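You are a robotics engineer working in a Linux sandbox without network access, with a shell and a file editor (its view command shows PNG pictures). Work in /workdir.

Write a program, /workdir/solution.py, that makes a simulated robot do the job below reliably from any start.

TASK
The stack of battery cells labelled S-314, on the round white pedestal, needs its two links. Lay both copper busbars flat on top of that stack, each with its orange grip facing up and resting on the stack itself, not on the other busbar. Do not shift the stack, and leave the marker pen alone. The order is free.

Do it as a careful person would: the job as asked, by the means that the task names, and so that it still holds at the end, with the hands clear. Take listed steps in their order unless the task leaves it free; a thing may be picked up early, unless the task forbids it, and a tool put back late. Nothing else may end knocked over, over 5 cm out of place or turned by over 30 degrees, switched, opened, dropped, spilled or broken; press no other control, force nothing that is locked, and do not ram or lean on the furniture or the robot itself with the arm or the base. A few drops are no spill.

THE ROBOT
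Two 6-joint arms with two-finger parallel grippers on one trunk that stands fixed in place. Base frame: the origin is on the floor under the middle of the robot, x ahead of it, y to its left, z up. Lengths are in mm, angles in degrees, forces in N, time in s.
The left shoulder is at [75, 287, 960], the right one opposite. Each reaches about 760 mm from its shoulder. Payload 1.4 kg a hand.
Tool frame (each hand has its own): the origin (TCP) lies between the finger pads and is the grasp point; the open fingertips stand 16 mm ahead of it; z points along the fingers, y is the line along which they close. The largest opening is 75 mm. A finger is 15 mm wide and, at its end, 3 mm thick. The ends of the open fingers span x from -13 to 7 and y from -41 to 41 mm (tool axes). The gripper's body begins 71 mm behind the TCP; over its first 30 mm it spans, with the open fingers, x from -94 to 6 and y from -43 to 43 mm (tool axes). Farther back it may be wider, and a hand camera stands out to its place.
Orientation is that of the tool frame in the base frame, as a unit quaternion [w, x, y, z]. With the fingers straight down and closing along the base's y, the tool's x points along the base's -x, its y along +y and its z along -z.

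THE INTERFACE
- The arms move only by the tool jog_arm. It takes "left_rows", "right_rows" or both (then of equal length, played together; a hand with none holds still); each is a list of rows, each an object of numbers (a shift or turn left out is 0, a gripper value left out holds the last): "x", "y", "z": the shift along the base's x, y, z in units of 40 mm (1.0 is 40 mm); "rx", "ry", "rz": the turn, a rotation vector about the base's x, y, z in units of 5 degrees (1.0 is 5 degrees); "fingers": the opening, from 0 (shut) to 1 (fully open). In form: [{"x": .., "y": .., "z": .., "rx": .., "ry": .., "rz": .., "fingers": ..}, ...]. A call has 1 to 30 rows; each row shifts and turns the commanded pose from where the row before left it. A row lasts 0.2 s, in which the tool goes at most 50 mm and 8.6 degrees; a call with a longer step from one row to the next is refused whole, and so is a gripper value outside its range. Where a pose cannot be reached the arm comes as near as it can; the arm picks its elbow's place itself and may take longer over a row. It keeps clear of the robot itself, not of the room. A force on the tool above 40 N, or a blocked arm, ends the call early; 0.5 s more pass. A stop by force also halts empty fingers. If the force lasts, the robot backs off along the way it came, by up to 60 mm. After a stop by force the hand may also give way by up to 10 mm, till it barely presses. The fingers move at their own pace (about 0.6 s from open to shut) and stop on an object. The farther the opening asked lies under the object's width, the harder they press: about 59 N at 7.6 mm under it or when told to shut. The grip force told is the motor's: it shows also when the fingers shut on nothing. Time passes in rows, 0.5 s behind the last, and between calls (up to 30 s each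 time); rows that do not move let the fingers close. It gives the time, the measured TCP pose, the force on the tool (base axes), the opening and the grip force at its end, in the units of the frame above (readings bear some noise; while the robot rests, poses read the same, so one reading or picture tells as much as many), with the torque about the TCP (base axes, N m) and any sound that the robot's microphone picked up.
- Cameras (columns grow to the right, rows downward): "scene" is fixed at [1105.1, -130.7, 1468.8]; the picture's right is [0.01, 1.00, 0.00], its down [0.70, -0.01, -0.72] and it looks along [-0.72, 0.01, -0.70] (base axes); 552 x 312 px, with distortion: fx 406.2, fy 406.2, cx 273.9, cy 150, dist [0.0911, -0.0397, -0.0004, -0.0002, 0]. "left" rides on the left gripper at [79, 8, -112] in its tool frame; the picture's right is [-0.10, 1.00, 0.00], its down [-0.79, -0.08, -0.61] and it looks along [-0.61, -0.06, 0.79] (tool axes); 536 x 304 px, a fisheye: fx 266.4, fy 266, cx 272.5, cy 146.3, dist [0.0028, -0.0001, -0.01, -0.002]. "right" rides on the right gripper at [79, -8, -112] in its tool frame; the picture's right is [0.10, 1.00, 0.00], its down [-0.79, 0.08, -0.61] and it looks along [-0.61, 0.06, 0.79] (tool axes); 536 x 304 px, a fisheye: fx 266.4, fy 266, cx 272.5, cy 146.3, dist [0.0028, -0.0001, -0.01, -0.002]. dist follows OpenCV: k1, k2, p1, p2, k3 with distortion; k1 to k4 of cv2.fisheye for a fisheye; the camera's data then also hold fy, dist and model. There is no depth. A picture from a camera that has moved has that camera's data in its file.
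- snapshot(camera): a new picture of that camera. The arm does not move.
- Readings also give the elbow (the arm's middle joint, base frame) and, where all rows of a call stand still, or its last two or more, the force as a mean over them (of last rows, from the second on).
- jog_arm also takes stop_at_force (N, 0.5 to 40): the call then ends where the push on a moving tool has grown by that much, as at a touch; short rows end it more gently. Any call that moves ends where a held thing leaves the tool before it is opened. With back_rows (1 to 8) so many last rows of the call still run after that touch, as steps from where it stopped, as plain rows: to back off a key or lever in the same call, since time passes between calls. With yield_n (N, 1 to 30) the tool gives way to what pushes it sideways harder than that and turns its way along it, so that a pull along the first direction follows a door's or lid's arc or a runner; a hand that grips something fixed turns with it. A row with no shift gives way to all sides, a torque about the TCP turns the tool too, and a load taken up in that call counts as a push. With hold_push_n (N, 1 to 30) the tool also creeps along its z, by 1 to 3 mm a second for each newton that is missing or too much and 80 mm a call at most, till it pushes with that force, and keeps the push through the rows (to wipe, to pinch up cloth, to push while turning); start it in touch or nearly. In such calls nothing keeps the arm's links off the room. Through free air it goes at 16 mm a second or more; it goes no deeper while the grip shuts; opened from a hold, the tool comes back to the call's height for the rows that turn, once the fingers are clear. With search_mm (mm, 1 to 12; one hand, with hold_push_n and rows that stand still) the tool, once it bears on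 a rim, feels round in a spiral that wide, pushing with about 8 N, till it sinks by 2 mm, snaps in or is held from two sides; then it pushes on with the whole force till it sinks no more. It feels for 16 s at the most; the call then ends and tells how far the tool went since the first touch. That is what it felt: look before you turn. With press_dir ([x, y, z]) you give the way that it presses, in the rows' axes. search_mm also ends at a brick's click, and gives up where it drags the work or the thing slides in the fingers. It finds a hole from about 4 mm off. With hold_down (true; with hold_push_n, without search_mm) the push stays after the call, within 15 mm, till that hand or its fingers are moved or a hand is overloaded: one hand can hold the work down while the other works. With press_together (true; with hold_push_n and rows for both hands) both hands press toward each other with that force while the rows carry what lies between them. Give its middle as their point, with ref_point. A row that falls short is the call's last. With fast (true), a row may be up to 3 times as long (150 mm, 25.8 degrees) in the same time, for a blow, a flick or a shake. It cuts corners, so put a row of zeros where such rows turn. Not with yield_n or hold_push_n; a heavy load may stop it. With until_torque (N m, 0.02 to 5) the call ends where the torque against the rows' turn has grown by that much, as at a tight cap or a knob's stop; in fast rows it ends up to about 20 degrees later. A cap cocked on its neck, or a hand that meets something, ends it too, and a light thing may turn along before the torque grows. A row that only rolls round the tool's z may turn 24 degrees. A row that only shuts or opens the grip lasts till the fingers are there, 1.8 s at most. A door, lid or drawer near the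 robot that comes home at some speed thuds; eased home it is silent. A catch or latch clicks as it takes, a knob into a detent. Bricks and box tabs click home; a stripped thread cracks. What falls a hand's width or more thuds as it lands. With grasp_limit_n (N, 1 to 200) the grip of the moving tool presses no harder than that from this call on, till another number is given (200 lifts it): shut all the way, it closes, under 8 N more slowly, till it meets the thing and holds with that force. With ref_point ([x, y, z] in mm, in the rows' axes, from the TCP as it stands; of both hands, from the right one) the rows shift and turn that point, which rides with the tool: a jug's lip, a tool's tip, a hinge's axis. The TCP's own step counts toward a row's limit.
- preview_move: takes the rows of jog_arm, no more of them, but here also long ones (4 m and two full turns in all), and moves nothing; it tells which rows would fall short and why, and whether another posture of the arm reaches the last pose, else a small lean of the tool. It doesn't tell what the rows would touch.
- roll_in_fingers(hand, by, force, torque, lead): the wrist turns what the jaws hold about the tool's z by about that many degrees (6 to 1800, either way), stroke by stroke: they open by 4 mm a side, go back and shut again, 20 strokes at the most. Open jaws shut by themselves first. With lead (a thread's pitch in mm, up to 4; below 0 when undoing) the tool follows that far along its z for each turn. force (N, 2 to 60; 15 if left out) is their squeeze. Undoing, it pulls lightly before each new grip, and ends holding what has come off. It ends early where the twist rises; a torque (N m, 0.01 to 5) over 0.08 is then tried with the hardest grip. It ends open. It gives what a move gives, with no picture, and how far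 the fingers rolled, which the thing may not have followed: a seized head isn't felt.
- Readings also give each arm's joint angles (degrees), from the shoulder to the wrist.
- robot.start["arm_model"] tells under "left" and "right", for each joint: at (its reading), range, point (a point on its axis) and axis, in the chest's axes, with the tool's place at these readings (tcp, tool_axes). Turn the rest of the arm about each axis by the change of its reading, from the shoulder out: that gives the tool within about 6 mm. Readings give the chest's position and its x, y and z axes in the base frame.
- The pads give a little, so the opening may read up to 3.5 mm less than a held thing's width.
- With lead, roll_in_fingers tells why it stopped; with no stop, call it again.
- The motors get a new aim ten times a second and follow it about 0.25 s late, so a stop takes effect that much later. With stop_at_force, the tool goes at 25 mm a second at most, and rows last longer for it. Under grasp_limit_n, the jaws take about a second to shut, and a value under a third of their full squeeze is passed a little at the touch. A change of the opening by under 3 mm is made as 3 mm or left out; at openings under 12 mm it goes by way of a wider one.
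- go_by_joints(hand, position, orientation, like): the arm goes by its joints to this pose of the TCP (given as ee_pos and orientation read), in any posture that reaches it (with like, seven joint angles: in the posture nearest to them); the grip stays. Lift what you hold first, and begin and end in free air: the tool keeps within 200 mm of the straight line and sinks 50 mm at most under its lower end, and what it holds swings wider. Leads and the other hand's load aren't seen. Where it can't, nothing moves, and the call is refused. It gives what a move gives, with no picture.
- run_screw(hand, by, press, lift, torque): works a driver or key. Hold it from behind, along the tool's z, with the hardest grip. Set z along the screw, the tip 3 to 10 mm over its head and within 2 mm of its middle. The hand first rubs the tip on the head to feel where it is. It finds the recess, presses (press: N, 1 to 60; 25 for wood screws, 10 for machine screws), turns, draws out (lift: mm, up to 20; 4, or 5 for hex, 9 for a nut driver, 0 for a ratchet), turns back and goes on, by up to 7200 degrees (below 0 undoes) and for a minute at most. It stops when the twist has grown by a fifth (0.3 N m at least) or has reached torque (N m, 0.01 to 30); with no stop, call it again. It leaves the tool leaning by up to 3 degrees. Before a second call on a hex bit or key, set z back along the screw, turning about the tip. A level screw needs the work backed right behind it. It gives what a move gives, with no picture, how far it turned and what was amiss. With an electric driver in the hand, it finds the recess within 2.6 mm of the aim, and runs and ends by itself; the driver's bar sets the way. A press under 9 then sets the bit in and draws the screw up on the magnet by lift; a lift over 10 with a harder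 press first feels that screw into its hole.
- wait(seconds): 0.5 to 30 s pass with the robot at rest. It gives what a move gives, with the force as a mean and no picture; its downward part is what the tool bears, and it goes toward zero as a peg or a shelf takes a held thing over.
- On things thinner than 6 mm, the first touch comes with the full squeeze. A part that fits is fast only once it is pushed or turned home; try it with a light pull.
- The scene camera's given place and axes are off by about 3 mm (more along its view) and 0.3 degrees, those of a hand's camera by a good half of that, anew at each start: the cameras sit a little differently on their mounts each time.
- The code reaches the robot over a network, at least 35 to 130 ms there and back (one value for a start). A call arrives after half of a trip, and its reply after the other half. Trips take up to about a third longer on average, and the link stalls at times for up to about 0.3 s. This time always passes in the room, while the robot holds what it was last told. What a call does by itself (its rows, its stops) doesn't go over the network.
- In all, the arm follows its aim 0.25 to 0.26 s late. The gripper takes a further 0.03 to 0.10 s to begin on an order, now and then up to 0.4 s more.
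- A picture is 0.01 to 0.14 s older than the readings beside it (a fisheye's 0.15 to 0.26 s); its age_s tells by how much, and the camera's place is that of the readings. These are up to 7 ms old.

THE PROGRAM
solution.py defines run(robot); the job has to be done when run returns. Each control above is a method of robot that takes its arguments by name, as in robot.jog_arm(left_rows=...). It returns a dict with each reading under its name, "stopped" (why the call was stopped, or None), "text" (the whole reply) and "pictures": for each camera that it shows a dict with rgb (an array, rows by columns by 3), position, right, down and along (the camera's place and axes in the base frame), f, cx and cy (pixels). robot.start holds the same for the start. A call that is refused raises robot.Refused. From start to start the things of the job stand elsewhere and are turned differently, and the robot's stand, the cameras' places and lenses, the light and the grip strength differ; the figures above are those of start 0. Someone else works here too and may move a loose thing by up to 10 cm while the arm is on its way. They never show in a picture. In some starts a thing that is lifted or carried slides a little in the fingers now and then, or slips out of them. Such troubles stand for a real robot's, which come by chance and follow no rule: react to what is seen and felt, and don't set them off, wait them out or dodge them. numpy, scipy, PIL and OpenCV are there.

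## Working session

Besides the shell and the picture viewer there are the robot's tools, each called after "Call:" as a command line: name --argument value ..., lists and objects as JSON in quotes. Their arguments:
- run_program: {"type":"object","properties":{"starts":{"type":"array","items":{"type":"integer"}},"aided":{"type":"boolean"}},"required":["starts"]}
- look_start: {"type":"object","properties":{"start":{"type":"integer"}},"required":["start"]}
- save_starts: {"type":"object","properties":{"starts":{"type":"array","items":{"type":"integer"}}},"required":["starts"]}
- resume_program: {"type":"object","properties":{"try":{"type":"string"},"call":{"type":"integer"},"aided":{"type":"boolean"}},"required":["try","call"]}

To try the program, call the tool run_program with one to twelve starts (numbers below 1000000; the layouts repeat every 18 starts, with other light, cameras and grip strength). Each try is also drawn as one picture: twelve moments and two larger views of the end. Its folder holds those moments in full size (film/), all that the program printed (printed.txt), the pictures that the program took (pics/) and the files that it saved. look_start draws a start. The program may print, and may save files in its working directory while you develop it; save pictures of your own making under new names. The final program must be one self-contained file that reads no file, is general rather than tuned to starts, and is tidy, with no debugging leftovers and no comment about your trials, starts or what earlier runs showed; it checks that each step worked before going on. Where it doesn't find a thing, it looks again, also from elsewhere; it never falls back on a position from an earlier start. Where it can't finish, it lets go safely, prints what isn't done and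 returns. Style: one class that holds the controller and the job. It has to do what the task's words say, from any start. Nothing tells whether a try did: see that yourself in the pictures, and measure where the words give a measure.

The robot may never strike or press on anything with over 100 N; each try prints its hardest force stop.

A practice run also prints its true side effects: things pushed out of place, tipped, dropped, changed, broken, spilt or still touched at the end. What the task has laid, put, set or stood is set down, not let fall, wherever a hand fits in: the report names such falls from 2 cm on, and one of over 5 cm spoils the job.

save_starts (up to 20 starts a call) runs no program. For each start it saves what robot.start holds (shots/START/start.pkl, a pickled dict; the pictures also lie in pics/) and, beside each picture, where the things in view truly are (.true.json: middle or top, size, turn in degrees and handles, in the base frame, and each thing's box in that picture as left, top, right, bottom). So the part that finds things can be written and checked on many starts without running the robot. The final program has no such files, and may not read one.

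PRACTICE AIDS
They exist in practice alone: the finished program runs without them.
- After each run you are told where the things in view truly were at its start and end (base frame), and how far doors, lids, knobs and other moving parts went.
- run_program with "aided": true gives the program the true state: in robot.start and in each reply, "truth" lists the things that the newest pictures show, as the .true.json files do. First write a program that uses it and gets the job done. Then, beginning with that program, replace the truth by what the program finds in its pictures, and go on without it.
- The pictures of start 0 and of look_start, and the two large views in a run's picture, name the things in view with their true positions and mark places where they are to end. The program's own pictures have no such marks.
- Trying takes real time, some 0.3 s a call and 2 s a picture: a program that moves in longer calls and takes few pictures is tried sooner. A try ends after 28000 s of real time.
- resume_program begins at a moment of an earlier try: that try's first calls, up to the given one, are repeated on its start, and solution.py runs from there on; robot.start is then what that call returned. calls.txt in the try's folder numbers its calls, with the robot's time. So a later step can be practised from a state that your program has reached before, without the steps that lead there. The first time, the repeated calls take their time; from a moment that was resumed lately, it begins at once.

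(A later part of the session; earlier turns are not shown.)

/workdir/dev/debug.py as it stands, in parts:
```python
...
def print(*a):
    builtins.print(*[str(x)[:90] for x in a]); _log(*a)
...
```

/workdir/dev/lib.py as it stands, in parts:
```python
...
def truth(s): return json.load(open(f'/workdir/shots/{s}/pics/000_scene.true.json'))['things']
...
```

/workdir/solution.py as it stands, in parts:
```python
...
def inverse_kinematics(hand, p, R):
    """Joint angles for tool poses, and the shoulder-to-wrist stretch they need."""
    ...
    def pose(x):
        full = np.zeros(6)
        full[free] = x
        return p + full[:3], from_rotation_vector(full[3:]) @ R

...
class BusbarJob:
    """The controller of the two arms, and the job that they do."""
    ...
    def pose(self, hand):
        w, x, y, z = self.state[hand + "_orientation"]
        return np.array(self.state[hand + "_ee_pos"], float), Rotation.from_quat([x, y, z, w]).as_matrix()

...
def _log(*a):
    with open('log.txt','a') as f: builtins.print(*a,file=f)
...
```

```bash
cd /workdir; for f in dev/lib.py dev/debug.py dev/build.sh dev/ed.py dev/sum.py dev/ov.py dev/mont.py; do echo "#### $f"; cat $f; done; ls runs; ls runs/016_start1 runs/016_start1/pics | head -120
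```

```text
#### dev/lib.py
import sys,pickle,json,time,os
for n in ('0_head','1_geom','2_vision','3_plan','4_job'):
    if os.path.exists(f'/workdir/src/{n}.py'): exec(compile(open(f'/workdir/src/{n}.py').read(),n,'exec'))
np.set_printoptions(precision=1,suppress=True,linewidth=200)
def start(s): return pickle.load(open(f'/workdir/shots/{s}/start.pkl','rb'))
def truth(s): return json.load(open(f'/workdir/shots/{s}/pics/000_scene.true.json'))['things']
def picture(path):
    d=json.load(open(path[:-4]+'.json'));d['rgb']=cv2.imread(path)[...,::-1];return d
#### dev/debug.py


# ---- development wrapper ----
import functools
np.set_printoptions(precision=1, suppress=True, linewidth=200)
import builtins
def _log(*a):
    with open('log.txt','a') as f: builtins.print(*a,file=f)
def print(*a):
    builtins.print(*[str(x)[:90] for x in a]); _log(*a)
def _truth(job):
    T = job.state.get('truth') or []
    return ' '.join(f"[{t['centre'][0]:.0f} {t['centre'][1]:.0f} {t['centre'][2]:.0f} y{t['yaw']:.0f} t{t['tilt']}]" for t in T if 'bus' in t['name'])
def _wrap(name, show):
    f = getattr(BusbarJob, name)
    @functools.wraps(f)
    def g(self, *a, **k):
        r = f(self, *a, **k)
        _log(f"{self.state['time']:.0f} {name}", show(self, r, *a), _truth(self))
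        return r
    setattr(BusbarJob, name, g)
def _bar(b): return 'None' if b is None else f"{b.p} y{b.yaw:.0f} m{b.misfit:.2f} s{b.seen:.2f}"
def _tilt(R): return np.degrees(np.arccos(-R[2, 2]))
def _sight(s, b, g, *a):
    p, R = s.pose(g.hand); tw = b.R @ g.bar_R.T
    miss = ((p + R @ FINGERTIP - b.p) @ tw - (g.p - g.bar.p) - g.R @ FINGERTIP) @ turn('Z', g.heading)
    return f"d{b.p - g.bar.p} E{rotation_vector(tw) @ turn('Z', g.heading)} miss{miss} m{b.misfit:.2f} str{inverse_kinematics(g.hand, p, R)[1]:.0f}"
_wrap('survey', lambda s, r: f"stack {s.world.stack.p[:2]} y{s.world.stack.yaw:.0f} " + ' | '.join(_bar(b) + (f" mg{margin_on_stack(s.world.stack, carried(BAR_OUTLINE, b.p, b.R)).min():.0f}" + f" way{seating(s.world.stack, b.p[None], np.array([b.yaw]))[0].ravel()} laid={is_laid(s.world, b)}" if b.p[2] > 800 else '') for b in s.world.bars))
_wrap('choose_grasp', lambda s, g: f"{g.hand} ends={g.by_ends} cost {g.cost:.0f} head {g.heading:.0f} tilt {_tilt(g.R):.0f} layer {s.layer}")
_wrap('sight', _sight)
_wrap('check_hold', lambda s, r: f"{s.hold.p} rot{rotation_vector(s.hold.R @ nominal_hold('left').R.T)} w{s.state[s.hold.hand + '_gripper_width']}")
_wrap('hover', lambda s, t, *a: f"{t.p} y{t.yaw:.0f} tilt {t.tilt:.0f} cost {t.cost:.0f} err {s.pose(s.hold.hand)[0] - s.release_pose(t)[0] - HEADROOM * UP}")
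_wrap('touch_down', lambda s, r, h, p, R: f"err {s.pose(h)[0] - p} str{inverse_kinematics(h, p, R)[1]:.0f}")
_wrap('correct', lambda s, r, slot, b: f"{r:.1f} {b.p[:2] - slot.p[:2]} off {s.offset[s.hold.hand].p} {s.offset[s.hold.hand].yaw:.1f} tilt {slot.tilt}")
_wrap('let_go', lambda s, r: '')
_wrap('put_back', lambda s, r: '')
_wrap('search', lambda s, r, f, n: f'{n} {getattr(r, "p", r)}')
#### dev/build.sh
#!/bin/bash
cd /workdir; cat src/0_head.py src/1_geom.py src/2_vision.py src/3_plan.py src/4_job.py > solution.py
[ "$1" = debug ] && cat dev/debug.py >> solution.py
python3 -c "import ast;ast.parse(open('solution.py').read())" && wc -l solution.py
#### dev/ed.py
def sub(path, pairs):
    path='/workdir/'+path
    s=open(path).read()
    for a,b in pairs:
        assert s.count(a)==1,(path,a,s.count(a))
        s=s.replace(a,b)
    open(path,'w').write(s)
#### dev/sum.py
import sys,glob,re
for d in sorted(glob.glob(f'/workdir/runs/{sys.argv[1]}'+('' if '_' in sys.argv[1] else '_*')),key=lambda d:int(d.split('start')[1])):
    L=open((glob.glob(d+'/**/log.txt',recursive=True)+[d+'/printed.txt'])[0]).read().splitlines()
    print('==',d.split('/')[-1],'lines',len(L))
    for l in L:
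        if len(sys.argv)>2 and re.search(sys.argv[2],l) or l.startswith(('Setback','Both','Not','Trace','  File')) or 'Error' in l: print('  ',l[:210])
#### dev/ov.py
exec(open('/workdir/dev/lib.py').read())
# usage: ov.py  path  x y z yaw   (repeat)
a=sys.argv[1:]
ims=[]
for i in range(0,len(a),5):
    path=a[i]; p=np.array(list(map(float,a[i+1:i+4]))); yaw=float(a[i+4])
    v=make_view(picture(path)); v.covered=v.grey<0.3*v.level
    b=locate_bar(v,p,turn('Z',yaw),(20,20,20,4,4,8),v.covered)
    b=locate_bar(v,b.p,b.R,(10,10,10,4,4,8),v.covered)
    print(path,b.p,rotation_vector(b.R@turn('Z',yaw).T)@turn('Z',yaw),round(b.misfit,3))
    c=project(v,b.p[None])[0]; S=4
    x0=int(np.clip(c[0]-90,0,536-180)); y0=int(np.clip(c[1]-85,0,304-150))
    im=cv2.resize(v.rgb[y0:y0+150,x0:x0+180,::-1].copy(),None,fx=S,fy=S,interpolation=cv2.INTER_CUBIC)
    for shape,col in ((PLATE_SHAPE,(0,255,0)),(GRIP_SHAPE,(255,0,0))):
        px=(project(v,b.p+shape@b.R.T)-[x0,y0]+0.5)*S-0.5
        cv2.polylines(im,[cv2.convexHull(px.astype(np.int32))],True,col,1)
    ims.append(im)
while len(ims)%2: ims.append(0*ims[0])
cv2.imwrite('/workdir/ov.png',np.vstack([np.hstack(ims[i:i+2]) for i in range(0,len(ims),2)]))
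#### dev/mont.py
import sys,cv2,numpy as np,glob
def mont(files,out,cols=3,scale=1):
    ims=[]
    for f in files:
        im=cv2.imread(f);c=np.zeros((312,552,3),np.uint8);h,w=min(312,im.shape[0]),min(552,im.shape[1]);c[:h,:w]=im[:h,:w]
        c=cv2.resize(c,None,fx=scale,fy=scale,interpolation=cv2.INTER_CUBIC)
        cv2.putText(c,f.split('/')[-1][:-4],(5,14),0,0.45,(0,0,255),1);ims.append(c)
    while len(ims)%cols: ims.append(np.zeros_like(ims[0]))
    cv2.imwrite(out,np.vstack([np.hstack(ims[i:i+cols]) for i in range(0,len(ims),cols)]))
if __name__=='__main__':
    mont(sys.argv[3:],'/workdir/m0.png',int(sys.argv[1]),float(sys.argv[2]))
002_start3
003_start15
005_start15
006_start15
006_start6
007_start15
007_start33
012_start0
012_start33
013_start0
013_start4
013_start5
014_start1
014_start2
014_start3
014_start7
014_start8
014_start9
015_start10
015_start11
015_start12
015_start13
015_start14
015_start15
015_start16
015_start17
015_start22
015_start23
015_start30
015_start6
016_start1
016_start10
016_start22
016_start23
016_start4
016_start5
runs/016_start1:
calls.txt
film
film.png
log.txt
pics
printed.txt
solution.py

runs/016_start1/pics:
000_left.json
000_left.png
000_right.json
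000_right.png
000_scene.json
000_scene.png
004_scene.json
004_scene.png
007_scene.json
007_scene.png
008_right.json
008_right.png
010_right.json
010_right.png
015_right.json
015_right.png
022_scene.json
022_scene.png
025_scene.json
025_scene.png
026_right.json
026_right.png
028_right.json
028_right.png
033_right.json
033_right.png
037_right.json
037_right.png
066_scene.json
066_scene.png
069_scene.json
069_scene.png
070_right.json
070_right.png
072_right.json
072_right.png
077_right.json
077_right.png
081_right.json
081_right.png
083_right.json
083_right.png
084_scene.json
084_scene.png
096_scene.json
096_scene.png
099_scene.json
099_scene.png
100_right.json
100_right.png
102_right.json
102_right.png
106_right.json
106_right.png
110_right.json
110_right.png
113_right.json
113_right.png
114_scene.json
114_scene.png
124_scene.json
124_scene.png
132_scene.json
132_scene.png
136_scene.json
136_scene.png
138_scene.json
138_scene.png
139_left.json
139_left.png
141_left.json
141_left.png
146_left.json
146_left.png
169_scene.json
169_scene.png
171_scene.json
171_scene.png
172_left.json
172_left.png
174_left.json
174_left.png
179_left.json
179_left.png
182_left.json
182_left.png
185_left.json
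185_left.png
186_scene.json
186_scene.png
198_scene.json
198_scene.png
200_scene.json
200_scene.png
201_right.json
201_right.png
203_right.json
203_right.png
207_right.json
207_right.png
209_right.json
209_right.png
213_right.json
213_right.png
215_right.json
215_right.png
220_right.json
220_right.png
223_scene.json
223_scene.png
```

```bash
cd /workdir; cat runs/016_start1/log.txt | cut -c1-220 | head -120
```

```text
7 survey stack [ 652.7 -115.2] y56 [537.1  80.9 770. ] y13 m0.08 s1.04 | [595.4 156.3 770. ] y165 m0.08 s1.07 [535 85 777 y-168 t0] [593 160 777 y-15 t0]
7 choose_grasp right ends=False cost 16 head 13 tilt 45 layer right [535 85 777 y-168 t0] [593 160 777 y-15 t0]
14 sight d[11.6  4.9 -9.1] E[-1.7 -1.7 -2.4] miss[-63.1  -7.9  55.5] m0.01 str422 [535 85 777 y-168 t0] [593 160 777 y-15 t0]
17 sight d[11.9  3.8 -6.3] E[-0.3 -1.6 -2. ] miss[-11.9   4.1  14.7] m0.01 str467 [535 85 777 y-168 t0] [593 160 777 y-15 t0]
21 touch_down err [1.1 3.1 6.1] str467 [535 85 777 y-168 t0] [593 160 777 y-15 t0]
21 sight d[10.9  5.  -5.1] E[ 0.1 -1.1 -1.9] miss[0.5 2.1 4.6] m0.01 str467 [535 85 777 y-168 t0] [593 160 777 y-15 t0]
Setback: stopped in row 5 (right hand): the held thing left the tool; the commanded pose is now the measured one.
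34 survey stack [ 652.7 -115.2] y56 [533.9  79.3 770. ] y13 m0.08 s1.03 | [595.4 156.3 770. ] y166 m0.08 s1.07 [531 83 777 y-168 t0] [593 160 777 y-15 t0]
34 choose_grasp right ends=False cost 16 head 13 tilt 45 layer right [531 83 777 y-168 t0] [593 160 777 y-15 t0]
42 sight d[11.8  4.6 -9.1] E[-1.9 -1.9 -2.6] miss[-61.1  -6.4  55.4] m0.02 str421 [531 83 777 y-168 t0] [593 160 777 y-15 t0]
44 sight d[11.9  3.7 -5.8] E[-0.4 -1.7 -2.1] miss[-10.6   4.8  15.5] m0.01 str465 [531 83 777 y-168 t0] [593 160 777 y-15 t0]
48 touch_down err [-4.   1.7  6.4] str464 [531 83 777 y-168 t0] [593 160 777 y-15 t0]
48 sight d[11.6  5.  -5.4] E[ 0.1 -1.4 -1.9] miss[-5.7  1.4  5.7] m0.01 str464 [531 83 777 y-168 t0] [593 160 777 y-15 t0]
53 check_hold [ 8.7  0.3 21.8] rot[-64.8   1.  -62.4] w24.7 [530 84 809 y-167 t1] [593 160 777 y-15 t0]
Setback: stopped in row 9 (right hand): the held thing left the tool; the commanded pose is now the measured one.
78 touch_down err [-0.5 -1.  -0.7] str464 [536 48 777 y-142 t0] [593 160 777 y-15 t0]
81 let_go  [536 47 777 y-142 t0] [593 160 777 y-15 t0]
81 put_back  [536 47 777 y-142 t0] [593 160 777 y-15 t0]
88 survey stack [ 652.7 -115.2] y56 [595.4 156.3 770. ] y165 m0.08 s1.07 | [538.2  42.6 770. ] y38 m0.08 s1.03 [536 47 777 y-142 t0] [593 160 777 y-15 t0]
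88 choose_grasp right ends=False cost 14 head 38 tilt 45 layer right [536 47 777 y-142 t0] [593 160 777 y-15 t0]
96 sight d[  7.9  11.1 -11.1] E[-1.6 -1.5 -2.1] miss[-61.7  -7.3  56. ] m0.03 str379 [536 47 777 y-142 t0] [593 160 777 y-15 t0]
99 sight d[ 8.6 12.1 -8.4] E[-0.1 -1.4 -1.3] miss[-11.6   3.6  15.9] m0.01 str422 [536 47 777 y-142 t0] [593 160 777 y-15 t0]
102 touch_down err [1.1 2.4 6.7] str430 [536 47 777 y-142 t0] [593 160 777 y-15 t0]
102 sight d[ 7.3 10.4 -6.9] E[ 0.6 -0.6 -0.9] miss[2.3 2.4 4.9] m0.01 str431 [536 47 777 y-142 t0] [593 160 777 y-15 t0]
107 check_hold [14.   1.5 15. ] rot[-66.7   2.4 -63.9] w24.7 [530 46 807 y-142 t1] [593 160 777 y-15 t0]
110 check_hold [13.5 -0.1 15.3] rot[-64.9   1.9 -63.3] w24.7 [534 -3 806 y-109 t0] [593 160 777 y-15 t0]
110 hover [540.   4. 770.] y72 tilt 48 cost 15 err [-1.7 -1.2 -6.4] [534 -3 806 y-109 t0] [593 160 777 y-15 t0]
117 touch_down err [-0.9  1.7 -0.3] str434 [536 -2 777 y-107 t1] [593 160 777 y-15 t0]
120 let_go  [536 -2 777 y-107 t0] [593 160 777 y-15 t0]
126 survey stack [ 652.7 -115.2] y56 [595.4 156.3 770. ] y165 m0.08 s1.07 | [538.1  -6.6 770. ] y73 m0.08 s1.02 [536 -2 777 y-107 t0] [593 160 777 y-15 t0]
126 choose_grasp right ends=True cost 6 head 343 tilt 45 layer right [536 -2 777 y-107 t0] [593 160 777 y-15 t0]
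134 sight d[ 2.4  1.2 -3.8] E[-0.1  2.9 -0.3] miss[-57.3  -3.   42.6] m0.07 str433 [536 -2 777 y-107 t0] [593 160 777 y-15 t0]
137 sight d[ 2.   1.4 -3.6] E[-0.3  2.7 -0.9] miss[-8.1 -1.6 22. ] m0.09 str460 [536 -2 777 y-107 t0] [593 160 777 y-15 t0]
141 touch_down err [-0.1  3.1  3.7] str462 [537 -2 777 y-106 t0] [593 160 777 y-15 t0]
141 sight d[ 3.   2.9 -2.9] E[-0.5  2.  -0.1] miss[-2.5  1.5  3.3] m0.11 str461 [537 -2 777 y-106 t0] [593 160 777 y-15 t0]
145 check_hold [ 9.  -0.3 21.9] rot[0.2 0.9 0.3] w43.2 [536 -2 808 y-106 t1] [593 160 777 y-15 t0]
152 check_hold [ 9.6 -0.2 21.3] rot[-0.6  1.  -0.3] w43.2 [657 -101 908 y-38 t23] [593 160 777 y-15 t0]
152 hover [665.2 -99.6 861. ] y-39 tilt 66 cost 7 err [-3.6 -0.3 -6. ] [657 -101 908 y-38 t23] [593 160 777 y-15 t0]
161 touch_down err [ 0.2  1.1 -6. ] str442 [661 -101 873 y-39 t24] [593 160 777 y-15 t0]
161 correct 6.6 [ 0.7 -6.7] off [ 1.4  8.7 -1. ] 1.6 tilt 66.0 [661 -101 873 y-39 t24] [593 160 777 y-15 t0]
170 touch_down err [-0.4 -0.2 -0.5] str445 [660 -96 873 y-37 t24] [593 160 777 y-15 t0]
170 correct 2.2 [ 0.3 -1.5] off [ 1.  10.2 -1.5] 3.4 tilt 66.0 [660 -96 873 y-37 t24] [593 160 777 y-15 t0]
173 let_go  [661 -95 868 y-36 t0] [593 160 777 y-15 t0]
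179 survey stack [ 652.7 -115.4] y56 [665.4 -98.4 863.5] y144 m0.10 s1.05 mg13 way[  9.2 -23.3 -34.1] laid=True | [595.4 156.3 770. ] y165 m0.08 s1.07 [661 -95 868 y-36 t0] [593 160 777 y-15 t0]
179 choose_grasp left ends=False cost 17 head 345 tilt 45 layer right [661 -95 868 y-36 t0] [593 160 777 y-15 t0]
184 sight d[ 9.8 -6.7 16. ] E[-0.1 -4.8  0.8] miss[-59.    5.1  36.5] m0.02 str334 [661 -95 868 y-36 t0] [593 160 777 y-15 t0]
187 sight d[ 9.3 -6.2 14.7] E[-2.4 -5.6 -0.1] miss[-9.4 -1.4 18.5] m0.01 str361 [661 -95 868 y-36 t0] [593 160 777 y-15 t0]
192 touch_down err [ 0.1 -1.3  0.8] str362 [661 -95 868 y-36 t0] [593 160 777 y-15 t0]
192 sight d[ 8.1 -3.4 16.4] E[-2.8 -4.9 -0.5] miss[-1.7 -3.  -2.1] m0.01 str363 [661 -95 868 y-36 t0] [593 160 777 y-15 t0]
Setback: stopped in row 5 (left hand): the held thing left the tool; the commanded pose is now the measured one.
213 touch_down err [ 4.5 -1.3 14.1] str363 [661 -95 868 y-36 t0] [586 152 777 y-18 t0]
216 let_go  [661 -95 868 y-36 t0] [586 152 777 y-18 t0]
216 put_back  [661 -95 868 y-36 t0] [586 152 777 y-18 t0]
221 survey stack [ 652.6 -115.4] y56 [665.3 -98.5 863.5] y144 m0.10 s1.05 mg13 way[  9.4 -23.4 -34.3] laid=True | [588.5 148.9 770. ] y162 m0.08 s1.07 [661 -95 868 y-36 t0] [586 152 777 y-18 t0]
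221 choose_grasp left ends=False cost 14 head 342 tilt 45 layer right [661 -95 868 y-36 t0] [586 152 777 y-18 t0]
227 sight d[ 8.6 -7.8 15.6] E[ 0.  -5.1  1.1] miss[-57.2   3.5  35.6] m0.02 str341 [661 -95 868 y-36 t0] [586 152 777 y-18 t0]
230 sight d[ 8.4 -6.9 13.9] E[-2.  -6.1 -0.1] miss[-6.9 -2.7 20.9] m0.01 str369 [661 -95 868 y-36 t0] [586 152 777 y-18 t0]
235 touch_down err [ 2.3 -2.8  0.9] str369 [661 -95 868 y-36 t0] [586 152 777 y-18 t0]
235 sight d[ 6.2 -3.6 16.4] E[-3.  -5.2 -0.3] miss[ 2.1 -3.6 -2.5] m0.02 str368 [661 -95 868 y-36 t0] [586 152 777 y-18 t0]
239 check_hold [ 7.6  0.8 12. ] rot[-71.2   2.1 -58.4] w24.7 [661 -95 868 y-36 t0] [580 150 809 y-19 t1]
242 check_hold [ 7.9  0.5 12.1] rot[-71.3   1.8 -57.9] w24.7 [661 -95 868 y-36 t0] [551 78 813 y-38 t5]
242 hover [560.  64. 770.] y324 tilt 49 cost 8 err [-3.3  2.1 -3. ] [661 -95 868 y-36 t0] [551 78 813 y-38 t5]
250 touch_down err [ 3.4 -0.8 -0.7] str386 [661 -95 868 y-36 t0] [558 74 780 y-38 t4]
253 let_go  [661 -95 868 y-36 t0] [558 74 777 y-38 t0]
259 survey stack [ 652.5 -115.4] y56 [665.4 -98.4 863.5] y144 m0.10 s1.05 mg13 way[  9.1 -23.2 -34.1] laid=True | [560.1  69.6 770. ] y141 m0.08 s1.04 [661 -95 868 y-36 t0] [558 74 777 y-38 t0]
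259 choose_grasp right ends=True cost 1 head 411 tilt 45 layer right [661 -95 868 y-36 t0] [558 74 777 y-38 t0]
266 sight d[ 1.2  6.9 -7.4] E[ 1.2  4.4 -0.5] miss[-57.2  -2.9  45.3] m0.07 str423 [661 -95 868 y-36 t0] [558 74 777 y-38 t0]
269 sight d[ 0.   7.5 -5. ] E[ 1.1  4.6 -0.1] miss[-2.9 -2.7 20.1] m0.09 str488 [661 -95 868 y-36 t0] [558 74 777 y-38 t0]
273 touch_down err [7.4 5.  8.1] str486 [661 -95 868 y-36 t0] [558 74 777 y-38 t0]
273 sight d[-0.4  7.  -4.7] E[ 1.6 -0.8  5.3] miss[ 9.3 -3.8  8. ] m0.13 str488 [661 -95 868 y-36 t0] [558 74 777 y-38 t0]
275 sight d[ 2.1  5.7 -4.6] E[1.4 3.2 0.1] miss[-6.   3.9 23.2] m0.10 str464 [661 -95 868 y-36 t0] [558 74 777 y-38 t0]
279 touch_down err [7.1 6.1 7.7] str481 [661 -95 868 y-36 t0] [559 74 777 y-38 t0]
279 sight d[-0.4  7.5 -4.7] E[ 1.5 -0.8  5.2] miss[ 8.9 -6.   8.4] m0.14 str484 [661 -95 868 y-36 t0] [559 74 777 y-38 t0]
280 sight d[ 2.3  5.1 -4.4] E[1.3 3.3 0.2] miss[-4.6  4.5 21.2] m0.10 str466 [661 -95 868 y-36 t0] [559 74 777 y-38 t0]
284 touch_down err [10.9  6.7  9.9] str481 [661 -95 868 y-36 t0] [559 75 777 y-38 t0]
284 sight d[ 1.3  7.7 -4.9] E[1.8 1.6 3. ] miss[ 9.8 -7.4 11.5] m0.14 str487 [661 -95 868 y-36 t0] [559 75 777 y-38 t0]
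Setback: the fingers did not get round the grip.
293 survey stack [ 652.6 -115.5] y56 [665.3 -98.4 863.5] y144 m0.10 s1.05 mg13 way[  9.2 -23.3 -34.2] laid=True | [561.3  70.6 770. ] y141 m0.08 s1.04 [661 -95 868 y-36 t0] [559 75 777 y-38 t0]
293 choose_grasp left ends=False cost 15 head 321 tilt 45 layer right [661 -95 868 y-36 t0] [559 75 777 y-38 t0]
299 sight d[ 5.7 -9.6 16.6] E[ 0.9 -5.5  1.2] miss[-57.8   5.   34.7] m0.02 str350 [661 -95 868 y-36 t0] [559 75 777 y-38 t0]
302 sight d[  3.2 -10.2  15.9] E[-0.4 -6.1  0.5] miss[-8.1  2.6 19.2] m0.01 str369 [661 -95 868 y-36 t0] [559 75 777 y-38 t0]
308 touch_down err [ 0.4 -1.1 -0. ] str373 [661 -95 868 y-36 t0] [559 75 777 y-38 t0]
308 sight d[ 2.2 -6.6 17. ] E[-0.9 -5.4  0.4] miss[-0.1 -2.7 -2.1] m0.03 str373 [661 -95 868 y-36 t0] [559 75 777 y-38 t0]
312 check_hold [ 6.1 -0.6 14.9] rot[-68.    4.3 -59.3] w24.7 [661 -95 868 y-36 t0] [555 73 809 y-39 t1]
314 check_hold [ 5.8 -1.2 15.8] rot[-66.2   5.9 -59.7] w24.7 [661 -95 868 y-36 t0] [534 39 814 y-37 t3]
314 hover [540.  24. 770.] y324 tilt 49 cost 7 err [-1.1  1.  -2.3] [661 -95 868 y-36 t0] [534 39 814 y-37 t3]
323 touch_down err [ 3.  -0.9 -2.3] str375 [661 -95 868 y-36 t0] [538 36 779 y-36 t3]
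325 let_go  [661 -95 868 y-36 t0] [538 35 777 y-35 t0]
331 survey stack [ 652.7 -115.5] y56 [665.4 -98.4 863.5] y144 m0.10 s1.05 mg13 way[  9.2 -23.3 -34.2] laid=True | [540.   30.6 770. ] y144 m0.09 s1.03 [661 -95 868 y-36 t0] [538 35 777 y-35 t0]
331 choose_grasp right ends=True cost 1 head 414 tilt 45 layer right [661 -95 868 y-36 t0] [538 35 777 y-35 t0]
338 sight d[ 0.7  7.6 -7.9] E[ 1.   3.7 -0.5] miss[-56.9  -2.6  46.5] m0.11 str390 [661 -95 868 y-36 t0] [538 35 777 y-35 t0]
341 sight d[ 0.1  8.4 -6. ] E[ 0.8  3.6 -0.4] miss[-4.2 -2.5 19.1] m0.16 str446 [661 -95 868 y-36 t0] [538 35 777 y-35 t0]
345 touch_down err [9.5 6.2 8.9] str445 [661 -95 868 y-36 t0] [539 37 777 y-36 t0]
345 sight d[ 1.   8.1 -5. ] E[ 0.9  2.9 -0.7] miss[ 9.7 -3.2  8.8] m0.20 str450 [661 -95 868 y-36 t0] [539 37 777 y-36 t0]
347 sight d[ 2.5  6.4 -5.2] E[ 0.4  4.  -2.5] miss[-4.8  1.  21.5] m0.15 str442 [661 -95 868 y-36 t0] [539 37 777 y-36 t0]
351 touch_down err [10.2  6.8  9.8] str446 [661 -95 868 y-36 t0] [539 37 777 y-37 t0]
351 sight d[ 1.   9.3 -4.9] E[ 0.9  3.2 -1.3] miss[ 9.8 -6.9 10.6] m0.20 str451 [661 -95 868 y-36 t0] [539 37 777 y-37 t0]
353 sight d[ 2.8  7.  -5. ] E[ 0.5  4.1 -2.7] miss[-5.4  1.1 20. ] m0.16 str443 [661 -95 868 y-36 t0] [539 37 777 y-37 t0]
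357 touch_down err [9.1 4.7 8.1] str447 [661 -95 868 y-36 t0] [539 37 777 y-37 t0]
357 sight d[ 1.3  8.9 -4.8] E[ 0.6  3.4 -2.2] miss[ 8.3 -6.5  9.1] m0.19 str452 [661 -95 868 y-36 t0] [539 37 777 y-37 t0]
Setback: the fingers did not get round the grip.
365 survey stack [ 652.6 -115.4] y56 [665.4 -98.5 863.5] y144 m0.10 s1.05 mg13 way[  9.3 -23.3 -34.2] laid=True | [541.2  32.4 770. ] y142 m0.09 s1.03 [661 -95 868 y-36 t0] [539 37 777 y-37 t0]
365 choose_grasp left ends=False cost 14 head 322 tilt 45 layer right [661 -95 868 y-36 t0] [539 37 777 y-37 t0]
372 sight d[  5.5 -13.   16.8] E[ 0.7 -5.8  1.9] miss[-59.1   6.6  38. ] m0.01 str345 [661 -95 868 y-36 t0] [539 37 777 y-37 t0]
374 sight d[  4.2 -11.8  15.5] E[-1.4 -6.5  0.9] miss[-6.1 -2.4 22.2] m0.01 str367 [661 -95 868 y-36 t0] [539 37 777 y-37 t0]
380 touch_down err [ 1.4 -1.6  0.3] str370 [661 -95 868 y-36 t0] [539 37 777 y-37 t0]
380 sight d[ 3.8 -7.7 17.5] E[-1.6 -5.2  0.8] miss[ 0.4 -3.  -2.5] m0.01 str370 [661 -95 868 y-36 t0] [539 37 777 y-37 t0]
385 check_hold [ 7.1 -1.  13.2] rot[-67.    5.3 -58.5] w24.7 [661 -95 868 y-36 t0] [534 36 810 y-38 t1]
387 check_hold [ 7.1 -1.5 13.2] rot[-66.9   5.5 -58.3] w24.7 [661 -95 868 y-36 t0] [535 38 819 y-36 t4]
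387 hover [540.  24. 770.] y324 tilt 49 cost 6 err [-1.  -0.2  1.1] [661 -95 868 y-36 t0] [535 38 819 y-36 t4]
395 touch_down err [ 1.3 -0.5 -2.1] str378 [661 -95 868 y-36 t0] [537 37 779 y-35 t3]
398 let_go  [661 -95 868 y-36 t0] [537 37 777 y-36 t0]
404 survey stack [ 652.7 -115.4] y56 [665.3 -98.5 863.5] y144 m0.10 s1.05 mg13 way[  9.2 -23.4 -34.2] laid=True | [538.9  32.3 770. ] y144 m0.09 s1.03 [661 -95 868 y-36 t0] [537 37 777 y-36 t0]
404 choose_grasp left ends=False cost 14 head 324 tilt 45 layer right [661 -95 868 y-36 t0] [537 37 777 y-36 t0]
410 sight d[  5.9 -14.   16.6] E[ 0.5 -5.9  1.5] miss[-58.8   8.6  37. ] m0.01 str343 [661 -95 868 y-36 t0] [537 37 777 y-36 t0]
413 sight d[  4.4 -12.2  15.6] E[-1.4 -6.5  0.7] miss[-7.1 -2.1 20.2] m0.01 str365 [661 -95 868 y-36 t0] [537 37 777 y-36 t0]
419 touch_down err [ 0.4 -2.4  0.2] str368 [661 -95 868 y-36 t0] [537 37 777 y-36 t0]
419 sight d[ 3.4 -9.4 17.5] E[-1.7 -5.2  0.4] miss[-0.1 -3.  -2.6] m0.01 str368 [661 -95 868 y-36 t0] [537 37 777 y-36 t0]
Setback: stopped in row 5 (left hand): the held thing left the tool; the commanded pose is now the measured one.
441 touch_down err [ 5.7 -1.8 13.8] str367 [661 -95 868 y-36 t0] [536 36 777 y-37 t0]
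```

```bash
cd /workdir; ls runs/016_start1/film; python3 -c "
exec(open('dev/lib.py').read())
for t in truth(1): print(t)
"; python3 dev/mont.py 2 1.6 runs/016_start1/pics/198_scene.png runs/016_start1/pics/200_scene.png runs/016_start1/pics/203_right.png runs/016_start1/pics/207_right.png; sed -n 195,222p runs/016_start1/calls.txt | cut -c1-200
```

```text
00_0s.png
01_77s.png
02_160s.png
03_338s.png
04_450s.png
05_543s.png
06_634s.png
07_679s.png
08_731s.png
09_808s.png
10_863s.png
11_924s.png
{'name': 'copper busbar', 'centre': [535.0, 85.0, 777.0], 'size': [90.0, 25.0, 14.0], 'yaw': -168.0, 'tilt': 0, 'foot_top_z': [770.0, 784.0], 'box': [262, 189, 288, 211]}
{'name': 'cell stack', 'centre': [650.0, -110.0, 818.0], 'size': [150.0, 120.0, 96.0], 'yaw': 56.0, 'tilt': 0, 'foot_top_z': [770.0, 866.0], 'box': [188, 135, 235, 190]}
{'name': 'copper busbar', 'centre': [593.0, 160.0, 777.0], 'size': [90.0, 25.0, 14.0], 'yaw': -15.0, 'tilt': 0, 'foot_top_z': [770.0, 784.0], 'box': [256, 220, 287, 234]}
195 293.0 s snapshot
196 299.1 s jog_arm
197 299.3 s snapshot
198 299.6 s snapshot
199 301.7 s jog_arm
200 301.9 s snapshot
201 303.5 s jog_arm
202 304.5 s jog_arm
203 305.6 s jog_arm
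204 306.7 s jog_arm
205 307.7 s jog_arm
206 307.9 s snapshot
207 310.5 s jog_arm
208 312.1 s jog_arm
209 312.3 s snapshot
210 314.4 s jog_arm
211 314.6 s snapshot
212 314.9 s snapshot
213 316.4 s jog_arm
214 317.4 s jog_arm
215 318.5 s jog_arm
216 319.5 s jog_arm
217 320.6 s jog_arm
218 321.6 s jog_arm
219 322.7 s jog_arm
220 323.8 s jog_arm
221 325.4 s jog_arm
222 331.4 s jog_arm
```

View /workdir/m0.png

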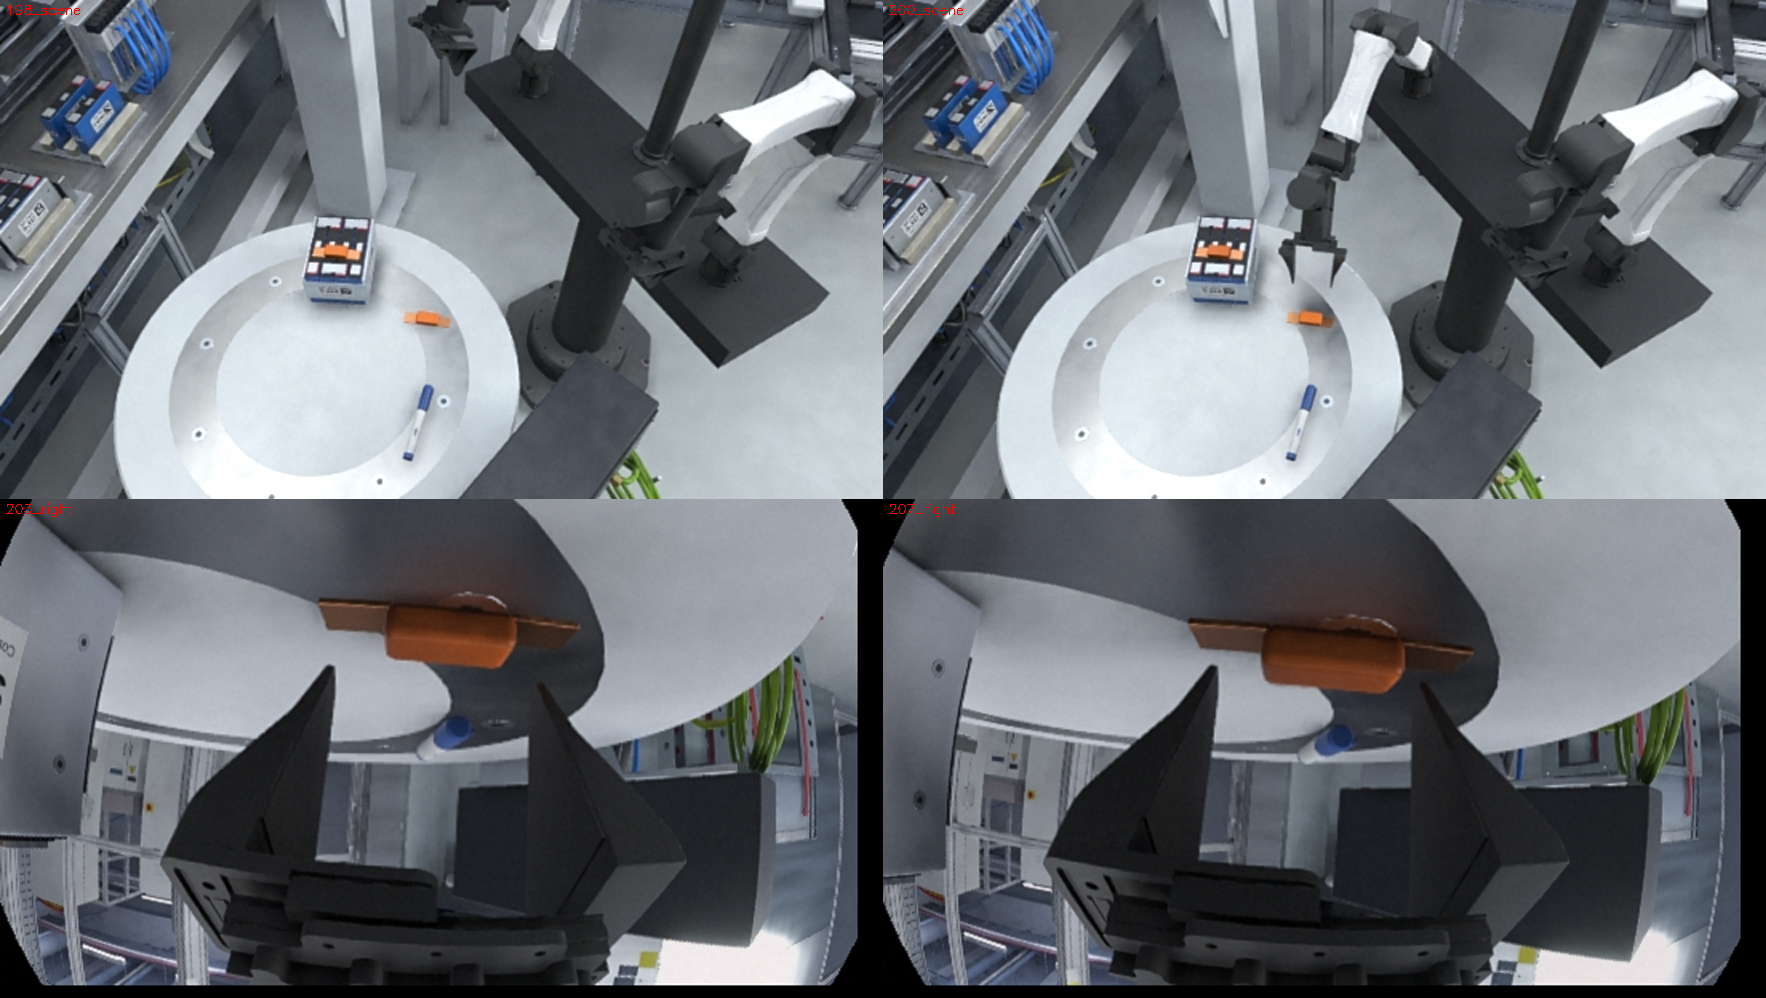

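View /workdir/runs/016_start1/film/03_338s.png

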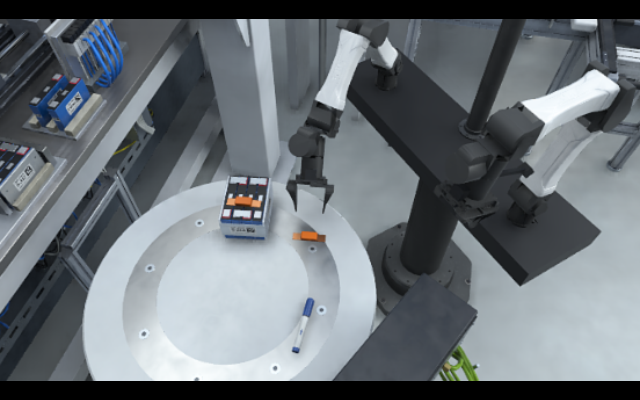

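```bash
cd /workdir; python3 - <<'E'
import json,numpy as np
np.set_printoptions(precision=2,suppress=True)
for n in ('100','102','106','110','113','201','203','207','209','213','215','220'):
    d=json.load(open(f'runs/016_start1/pics/{n}_right.json'))
    print(n,np.array(d['position']),np.array(d['along']),np.array(d['right']), [k for k in d])
E
sed -n 160,194p runs/016_start1/calls.txt | tr '\n' ';'; grep -n "ends=True" -A5 runs/014_start1/log.txt | cut -c1-170
```

```text
100 [349.5  41.9 852.4] [ 0.96 -0.23 -0.13] [ 0.22  0.97 -0.07] ['position', 'right', 'down', 'along', 'f', 'cx', 'cy', 'fy', 'dist', 'model', 'age_s']
102 [397.6  30.1 836.1] [ 0.96 -0.23 -0.18] [ 0.22  0.97 -0.07] ['position', 'right', 'down', 'along', 'f', 'cx', 'cy', 'fy', 'dist', 'model', 'age_s']
106 [404.   32.7 817.1] [ 0.96 -0.24 -0.17] [ 0.23  0.97 -0.06] ['position', 'right', 'down', 'along', 'f', 'cx', 'cy', 'fy', 'dist', 'model', 'age_s']
110 [403.1  31.9 849.8] [ 0.96 -0.24 -0.17] [ 0.23  0.97 -0.07] ['position', 'right', 'down', 'along', 'f', 'cx', 'cy', 'fy', 'dist', 'model', 'age_s']
113 [ 575.5 -218.9  887. ] [0.56 0.79 0.22] [-0.8   0.59 -0.08] ['position', 'right', 'down', 'along', 'f', 'cx', 'cy', 'fy', 'dist', 'model', 'age_s']
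201 [449.4 -83.6 852.1] [ 0.56  0.82 -0.12] [-0.83  0.56 -0.07] ['position', 'right', 'down', 'along', 'f', 'cx', 'cy', 'fy', 'dist', 'model', 'age_s']
203 [482.7 -38.9 836.6] [ 0.56  0.8  -0.2 ] [-0.82  0.57 -0.04] ['position', 'right', 'down', 'along', 'f', 'cx', 'cy', 'fy', 'dist', 'model', 'age_s']
207 [487.9 -32.2 820.5] [ 0.56  0.81 -0.18] [-0.82  0.56 -0.05] ['position', 'right', 'down', 'along', 'f', 'cx', 'cy', 'fy', 'dist', 'model', 'age_s']
209 [486.7 -50.5 825.2] [ 0.49  0.87 -0.1 ] [-0.87  0.48 -0.05] ['position', 'right', 'down', 'along', 'f', 'cx', 'cy', 'fy', 'dist', 'model', 'age_s']
213 [489.8 -34.9 817.2] [ 0.56  0.82 -0.15] [-0.83  0.56 -0.05] ['position', 'right', 'down', 'along', 'f', 'cx', 'cy', 'fy', 'dist', 'model', 'age_s']
215 [487.3 -49.9 824.1] [ 0.49  0.87 -0.1 ] [-0.87  0.48 -0.05] ['position', 'right', 'down', 'along', 'f', 'cx', 'cy', 'fy', 'dist', 'model', 'age_s']
220 [494.4 -35.  819.4] [ 0.56  0.82 -0.15] [-0.83  0.56 -0.05] ['position', 'right', 'down', 'along', 'f', 'cx', 'cy', 'fy', 'dist', 'model', 'age_s']
160 242.5 s snapshot;161 244.1 s jog_arm;162 245.2 s jog_arm;163 246.2 s jog_arm;164 247.3 s jog_arm;165 248.4 s jog_arm;166 249.4 s jog_arm;167 250.5 s jog_arm;168 251.6 s jog_arm;169 253.4 s jog_arm;170 259.0 s jog_arm;171 259.2 s snapshot;172 266.4 s jog_arm;173 266.6 s snapshot;174 266.9 s snapshot;175 269.1 s jog_arm;176 269.2 s snapshot;177 270.9 s jog_arm;178 271.9 s jog_arm;179 273.0 s jog_arm;180 273.1 s snapshot;181 274.8 s jog_arm;182 274.9 s snapshot;183 276.5 s jog_arm;184 277.6 s jog_arm;185 278.6 s jog_arm;186 278.8 s snapshot;187 280.4 s jog_arm;188 280.6 s snapshot;189 282.3 s jog_arm;190 283.4 s jog_arm;191 284.4 s jog_arm;192 284.5 s snapshot;193 291.4 s jog_arm;194 292.9 s jog_arm;17:60 choose_grasp right ends=True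 cost 6 head 343 tilt 45 layer right [537 -2 777 y-107 t0] [593 160 777 y-15 t0]
18-67 sight d[ 1.5  2.  -3.8] E[-0.1  2.9  0. ] miss[-56.6  -3.1  41.8] m0.06 str434 [537 -2 777 y-107 t0] [593 160 777 y-15 t0]
19-70 sight d[ 1.7  1.7 -3.5] E[-0.3  3.  -0.4] miss[-8.6 -1.3 21.7] m0.09 str460 [537 -2 777 y-107 t0] [593 160 777 y-15 t0]
20-73 touch_down err [2.3 4.2 3.7] str462 [538 -2 777 y-106 t0] [593 160 777 y-15 t0]
21-73 sight d[ 3.2  3.6 -2.7] E[-0.5  2.2  0.5] miss[-0.7  2.8  3.4] m0.11 str463 [538 -2 777 y-106 t0] [593 160 777 y-15 t0]
22-77 check_hold [10.1 -0.9 21.6] rot[-0.2  1.  -0.2] w43.0 [538 0 808 y-105 t0] [593 160 777 y-15 t0]
--
42:143 choose_grasp right ends=True cost 1 head 411 tilt 45 layer right [663 -95 868 y-37 t0] [557 76 777 y-39 t0]
43-150 sight d[ 1.5  6.8 -7.5] E[ 1.4  4.5 -0.3] miss[-61.7   1.6  43.6] m0.07 str419 [663 -95 868 y-37 t0] [557 76 777 y-39 t0]
44-152 sight d[-0.4  7.1 -5.2] E[ 1.1  4.7 -0.5] miss[-7.2  0.1 20.4] m0.09 str485 [663 -95 868 y-37 t0] [557 76 777 y-39 t0]
45-156 touch_down err [1.2 2.2 4.8] str485 [663 -95 868 y-37 t0] [558 76 777 y-39 t0]
46-156 sight d[-0.9  7.  -4.2] E[ 1.4 -1.4  4.7] miss[ 3.  -0.3  4.2] m0.12 str487 [663 -95 868 y-37 t0] [558 76 777 y-39 t0]
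47-160 check_hold [13.7 -1.1 18.6] rot[ 0.1  4.  -1.8] w43.0 [663 -95 868 y-37 t0] [555 75 807 y-39 t1]
```

```bash
cd /workdir; dev/build.sh debug; cat >> solution.py <<'E'

_cmd = BusbarJob.command
def _c(self, hand, aims, opening=None):
    _cmd(self, hand, aims, opening)
    qa = inverse_kinematics(hand, *self.aim[hand])[0]
    q = inverse_kinematics(hand, *self.pose(hand))[0]
    _log('    cmd', hand, 'p', self.pose(hand)[0], 'aim-p', self.aim[hand][0] - self.pose(hand)[0], 'q', q, 'qa-q', np.round(qa - q, 2).tolist(), 'sense', self.sense[hand], 'F', self.state[hand + '_contact_force'])
BusbarJob.command = _c
MOST_STEPS = 1
E
```

```text
1180 solution.py
```

Call:
resume_program --try "016_start1" --call 170 --aided true

```text
start 1: the program ran to its end; ended at 303 s after 26 calls; force stops 0; side effects: busbar tipped; busbar was dropped, not set down; copper busbar was let fall 10 cm into its place; picture: runs/017_start1/film.png
truly, at the start (base frame, mm): copper busbar middle [535.0, 85.0, 777.0], turned -168.0 degrees; cell stack middle [650.0, -110.0, 818.0], turned 56.0 degrees; copper busbar middle [593.0, 160.0, 777.0], turned -15.0 degrees
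truly, at the end (base frame, mm): copper busbar middle [661.0, -95.0, 868.0], turned -36.0 degrees; cell stack middle [650.0, -110.0, 818.0], turned 56.0 degrees; copper busbar middle [597.0, 128.0, 782.0], turned -75.0 degrees
Setback: stopped in row 10 (right hand): the held thing left the tool; the commanded pose 
Not done: 1 of the two busbars not seen lying on the stack (stopped in row 10 (right hand)
```

```bash
cd /workdir; cut -c1-230 runs/017_start1/log.txt | sed 's/\[661 -95 868 y-36 t0\]//'
```

```text
    cmd left p [ 287.5  301.7 1028. ] aim-p [ 3.2 -1.1 -0.7] q [  0.3 -16.9 107.7  69.8  -0.   -0.6] qa-q [-0.15, 0.28, 0.04, -0.71, -0.09, 0.33] sense [ 1.   0.3  1.  -1.  -0.4 -0.8] F [4.2, -2.0, 3.5]
    cmd right p [ 290.4 -300.2 1028.9] aim-p [ 1.3 -0.2  1.7] q [ -0.1 -16.5 107.2  69.6  -0.   -0.2] qa-q [-0.13, 0.19, -0.49, 0.12, 0.23, 0.46] sense [-1.   1.  -1.   0.2  0.7  1. ] F [-2.3, 0.6, -1.6]
262 survey stack [ 652.7 -115.5] y56 [665.4 -98.4 863.5] y144 m0.10 s1.05 mg13 way[  9.1 -23.3 -34.1] laid=True | [560.1  69.6 770. ] y141 m0.08 s1.04  [558 74 777 y-38 t0]
262 choose_grasp right ends=True cost 1 head 411 tilt 45 layer right  [558 74 777 y-38 t0]
    cmd right p [524.5  26.2 829.9] aim-p [-3.7 -0.2 -6.6] q [32.2 45.7 84.3  6.9 13.6 14. ] qa-q [0.13, 0.39, 0.57, -0.27, 0.22, 0.16] sense [ 1.  1.  1. -1.  1.  1.] F [-0.3, 1.1, 1.7]
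270 sight d[ 1.   6.3 -7.3] E[ 1.2  4.2 -0.4] miss[-58.9  -1.8  44.3] m0.07 str422  [558 74 777 y-38 t0]
    cmd right p [554.   66.6 804.5] aim-p [-1.   1.  -5.4] q [34.3 62.7 55.7 22.9 11.5 12.2] qa-q [0.11, 0.85, -0.61, 0.2, -0.04, -0.45] sense [ 1.  1. -1.  1. -1. -1.] F [-6.7, -5.0, 1.4]
272 sight d[-0.5  6.9 -4.7] E[ 0.9  4.8 -0.6] miss[-8.1 -1.2 19.4] m0.08 str482  [558 74 777 y-38 t0]
    cmd right p [556.5  72.2 788.3] aim-p [ 0.2  1.7 -7.4] q [34.8 65.8 53.3 22.1 10.9 11.6] qa-q [0.2, 0.94, -0.11, -0.94, -0.3, -0.1] sense [ 1.  1. -1. -1. -1. -1.] F [-5.6, -4.2, 1.9]
    cmd right p [559.6  75.4 787.9] aim-p [ -6.8  -4.6 -16.7] q [34.8 65.7 54.3 19.7 10.9 11.7] qa-q [0.1, 1.32, 0.15, 0.93, -0.28, 0.29] sense [ 1.   1.   1.  -1.  -1.   0.3] F [3.8, 2.9, 2.6]
    cmd right p [560.2  75.6 788.8] aim-p [-0.6 -0.2 -0.9] q [34.8 65.6 54.5 19.4 11.  11.7] qa-q [0.04, 0.14, -0.21, 0.33, -0.11, -0.03] sense [ 1.   1.   1.  -1.  -1.   0.3] F [4.9, 2.8, -0.3]
276 touch_down err [3.4 3.5 3.7] str485  [560 76 777 y-40 t0]
276 sight d[ 0.7  8.8 -4.1] E[ 1.2 -0.5  3.8] miss[ 2.9 -1.2  3.8] m0.12 str484  [560 76 777 y-40 t0]
    cmd right p [559.9  76.  788.8] aim-p [-0.3 -0.6 -0.9] q [34.9 65.6 54.5 19.4 10.9 11.6] qa-q [-0.01, 0.15, -0.23, 0.35, -0.07, 0.01] sense [0. 0. 0. 0. 0. 0.] F [4.4, 2.9, 0.1]
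    cmd right p [556.1  73.  819.3] aim-p [ 6.1  4.6 17.8] q [34.8 62.1 53.8 24.1 10.9 11.6] qa-q [0.02, -0.41, -2.49, 1.22, 0.01, 0.01] sense [ 0. -1. -1.  1.  0.  0.] F [0.9, -0.1, -3.3]
280 check_hold [12.6 -0.6 18.4] rot[-0.2  4.3 -1.1] w43.2  [556 73 807 y-39 t1]
Setback: stopped in row 10 (right hand): the held thing left the tool; the commanded pose is now the measured one.
    cmd right p [582.1   3.5 946.7] aim-p [-1.  -1.1 -2.8] q [26.8 53.3 42.2 44.1 16.8 17.3] qa-q [-0.01, -0.38, 1.2, -0.55, -0.13, 0.05] sense [ 0.  1. -1.  1.  0.  0.] F [-8.3, -4.5, -1.6]
    cmd right p [559.4  78.3 842.5] aim-p [-2.4 -2.5 -7. ] q [35.1 62.7 47.5 29.7 10.7 11.3] qa-q [-0.04, -0.2, 1.71, -0.91, -0.06, 0.02] sense [ 1.  1.  1. -1. -1. -1.] F [0.1, -0.8, 2.5]
    cmd right p [561.3  77.8 838.3] aim-p [ 0.8 -1.5  7.5] q [34.9 62.6 49.  27.8 10.9 11.7] qa-q [-0.19, -1.62, 1.89, -1.19, 0.19, 0.22] sense [-0.6 -1.   1.  -1.   0.6  1. ] F [-1.5, -1.8, -1.7]
    cmd right p [561.8  77.8 836.8] aim-p [ 0.7 -2.1  5. ] q [34.9 62.5 49.6 27.  11.  11.6] qa-q [-0.22, -1.32, 1.74, -1.1, 0.17, 0.16] sense [-1.  -1.   1.  -1.   0.7  0.4] F [8.0, 5.7, 0.3]
    cmd right p [562.3  77.6 835.9] aim-p [ 0.4 -2.   1.9] q [34.8 62.5 49.9 26.6 11.  11.7] qa-q [-0.18, -1.07, 1.9, -1.37, 0.07, 0.14] sense [-1.  -1.   1.  -1.   0.4  0.6] F [0.0, 0.8, 0.6]
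    cmd right p [562.3  78.7 837.2] aim-p [ 0.  -1.1 -1.3] q [34.9 62.7 49.  27.3 11.  11.6] qa-q [-0.09, -0.29, 0.91, -0.71, 0.03, 0.06] sense [-1.  -1.   1.  -1.   0.4  0.6] F [-11.6, -8.1, 0.0]
292 touch_down err [ 2.4  2.7 48.4] str484  [597 128 782 y-75 t90]
    cmd right p [562.5  78.9 837.9] aim-p [-0.2 -1.3 -2. ] q [34.9 62.7 49.  27.2 10.9 11.6] qa-q [-0.1, -0.22, 0.89, -0.65, 0.06, 0.08] sense [0. 0. 0. 0. 0. 0.] F [-0.8, -1.5, 1.1]
    cmd right p [561.3  79.6 864.3] aim-p [ 2.5  0.2 17. ] q [35.  62.  44.1 33.2 11.  11.6] qa-q [-0.11, -1.43, -0.41, 0.43, -0.01, 0.02] sense [ 0. -1. -1.  1.  0.  0.] F [0.7, -0.2, -1.6]
296 let_go   [597 128 782 y-75 t90]
296 put_back   [597 128 782 y-75 t90]
    cmd right p [ 288.7 -297.8 1028.1] aim-p [-3.  -2.5  0.9] q [  0.4 -17.  107.8  69.4   0.1  -0.5] qa-q [-0.6, -0.31, -0.05, 0.66, 0.19, 0.83] sense [-1.  -1.   1.   1.   0.9  1. ] F [2.7, 0.4, 2.0]
Not done: 1 of the two busbars not seen lying on the stack (stopped in row 10 (right hand): the held thing left the tool; the commanded pose is now the measured one).
```

```bash
cd /workdir; ls runs/017_start1/pics | tr '\n' ' '; python3 - <<'E'
import cv2,numpy as np,glob
fs=['runs/016_start1/pics/106_right.png','runs/016_start1/pics/207_right.png','runs/016_start1/pics/220_right.png']+sorted(f for f in glob.glob('runs/017_start1/pics/*_right.png') if '000' not in f)[2:3]
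ims=[]
for f in fs:
    im=cv2.resize(cv2.imread(f)[40:190,160:400],None,fx=3.5,fy=3.5,interpolation=cv2.INTER_CUBIC)
    cv2.putText(im,f[5:],(5,14),0,0.5,(0,255,0),1);ims.append(im)
cv2.imwrite('m0.png',np.vstack([np.hstack(ims[:2]),np.hstack(ims[2:])]))
E
```

```text
205_scene.json 205_scene.png 207_scene.json 207_scene.png 208_right.json 208_right.png 210_right.json 210_right.png 214_right.json 214_right.png 217_right.json 217_right.png 
```

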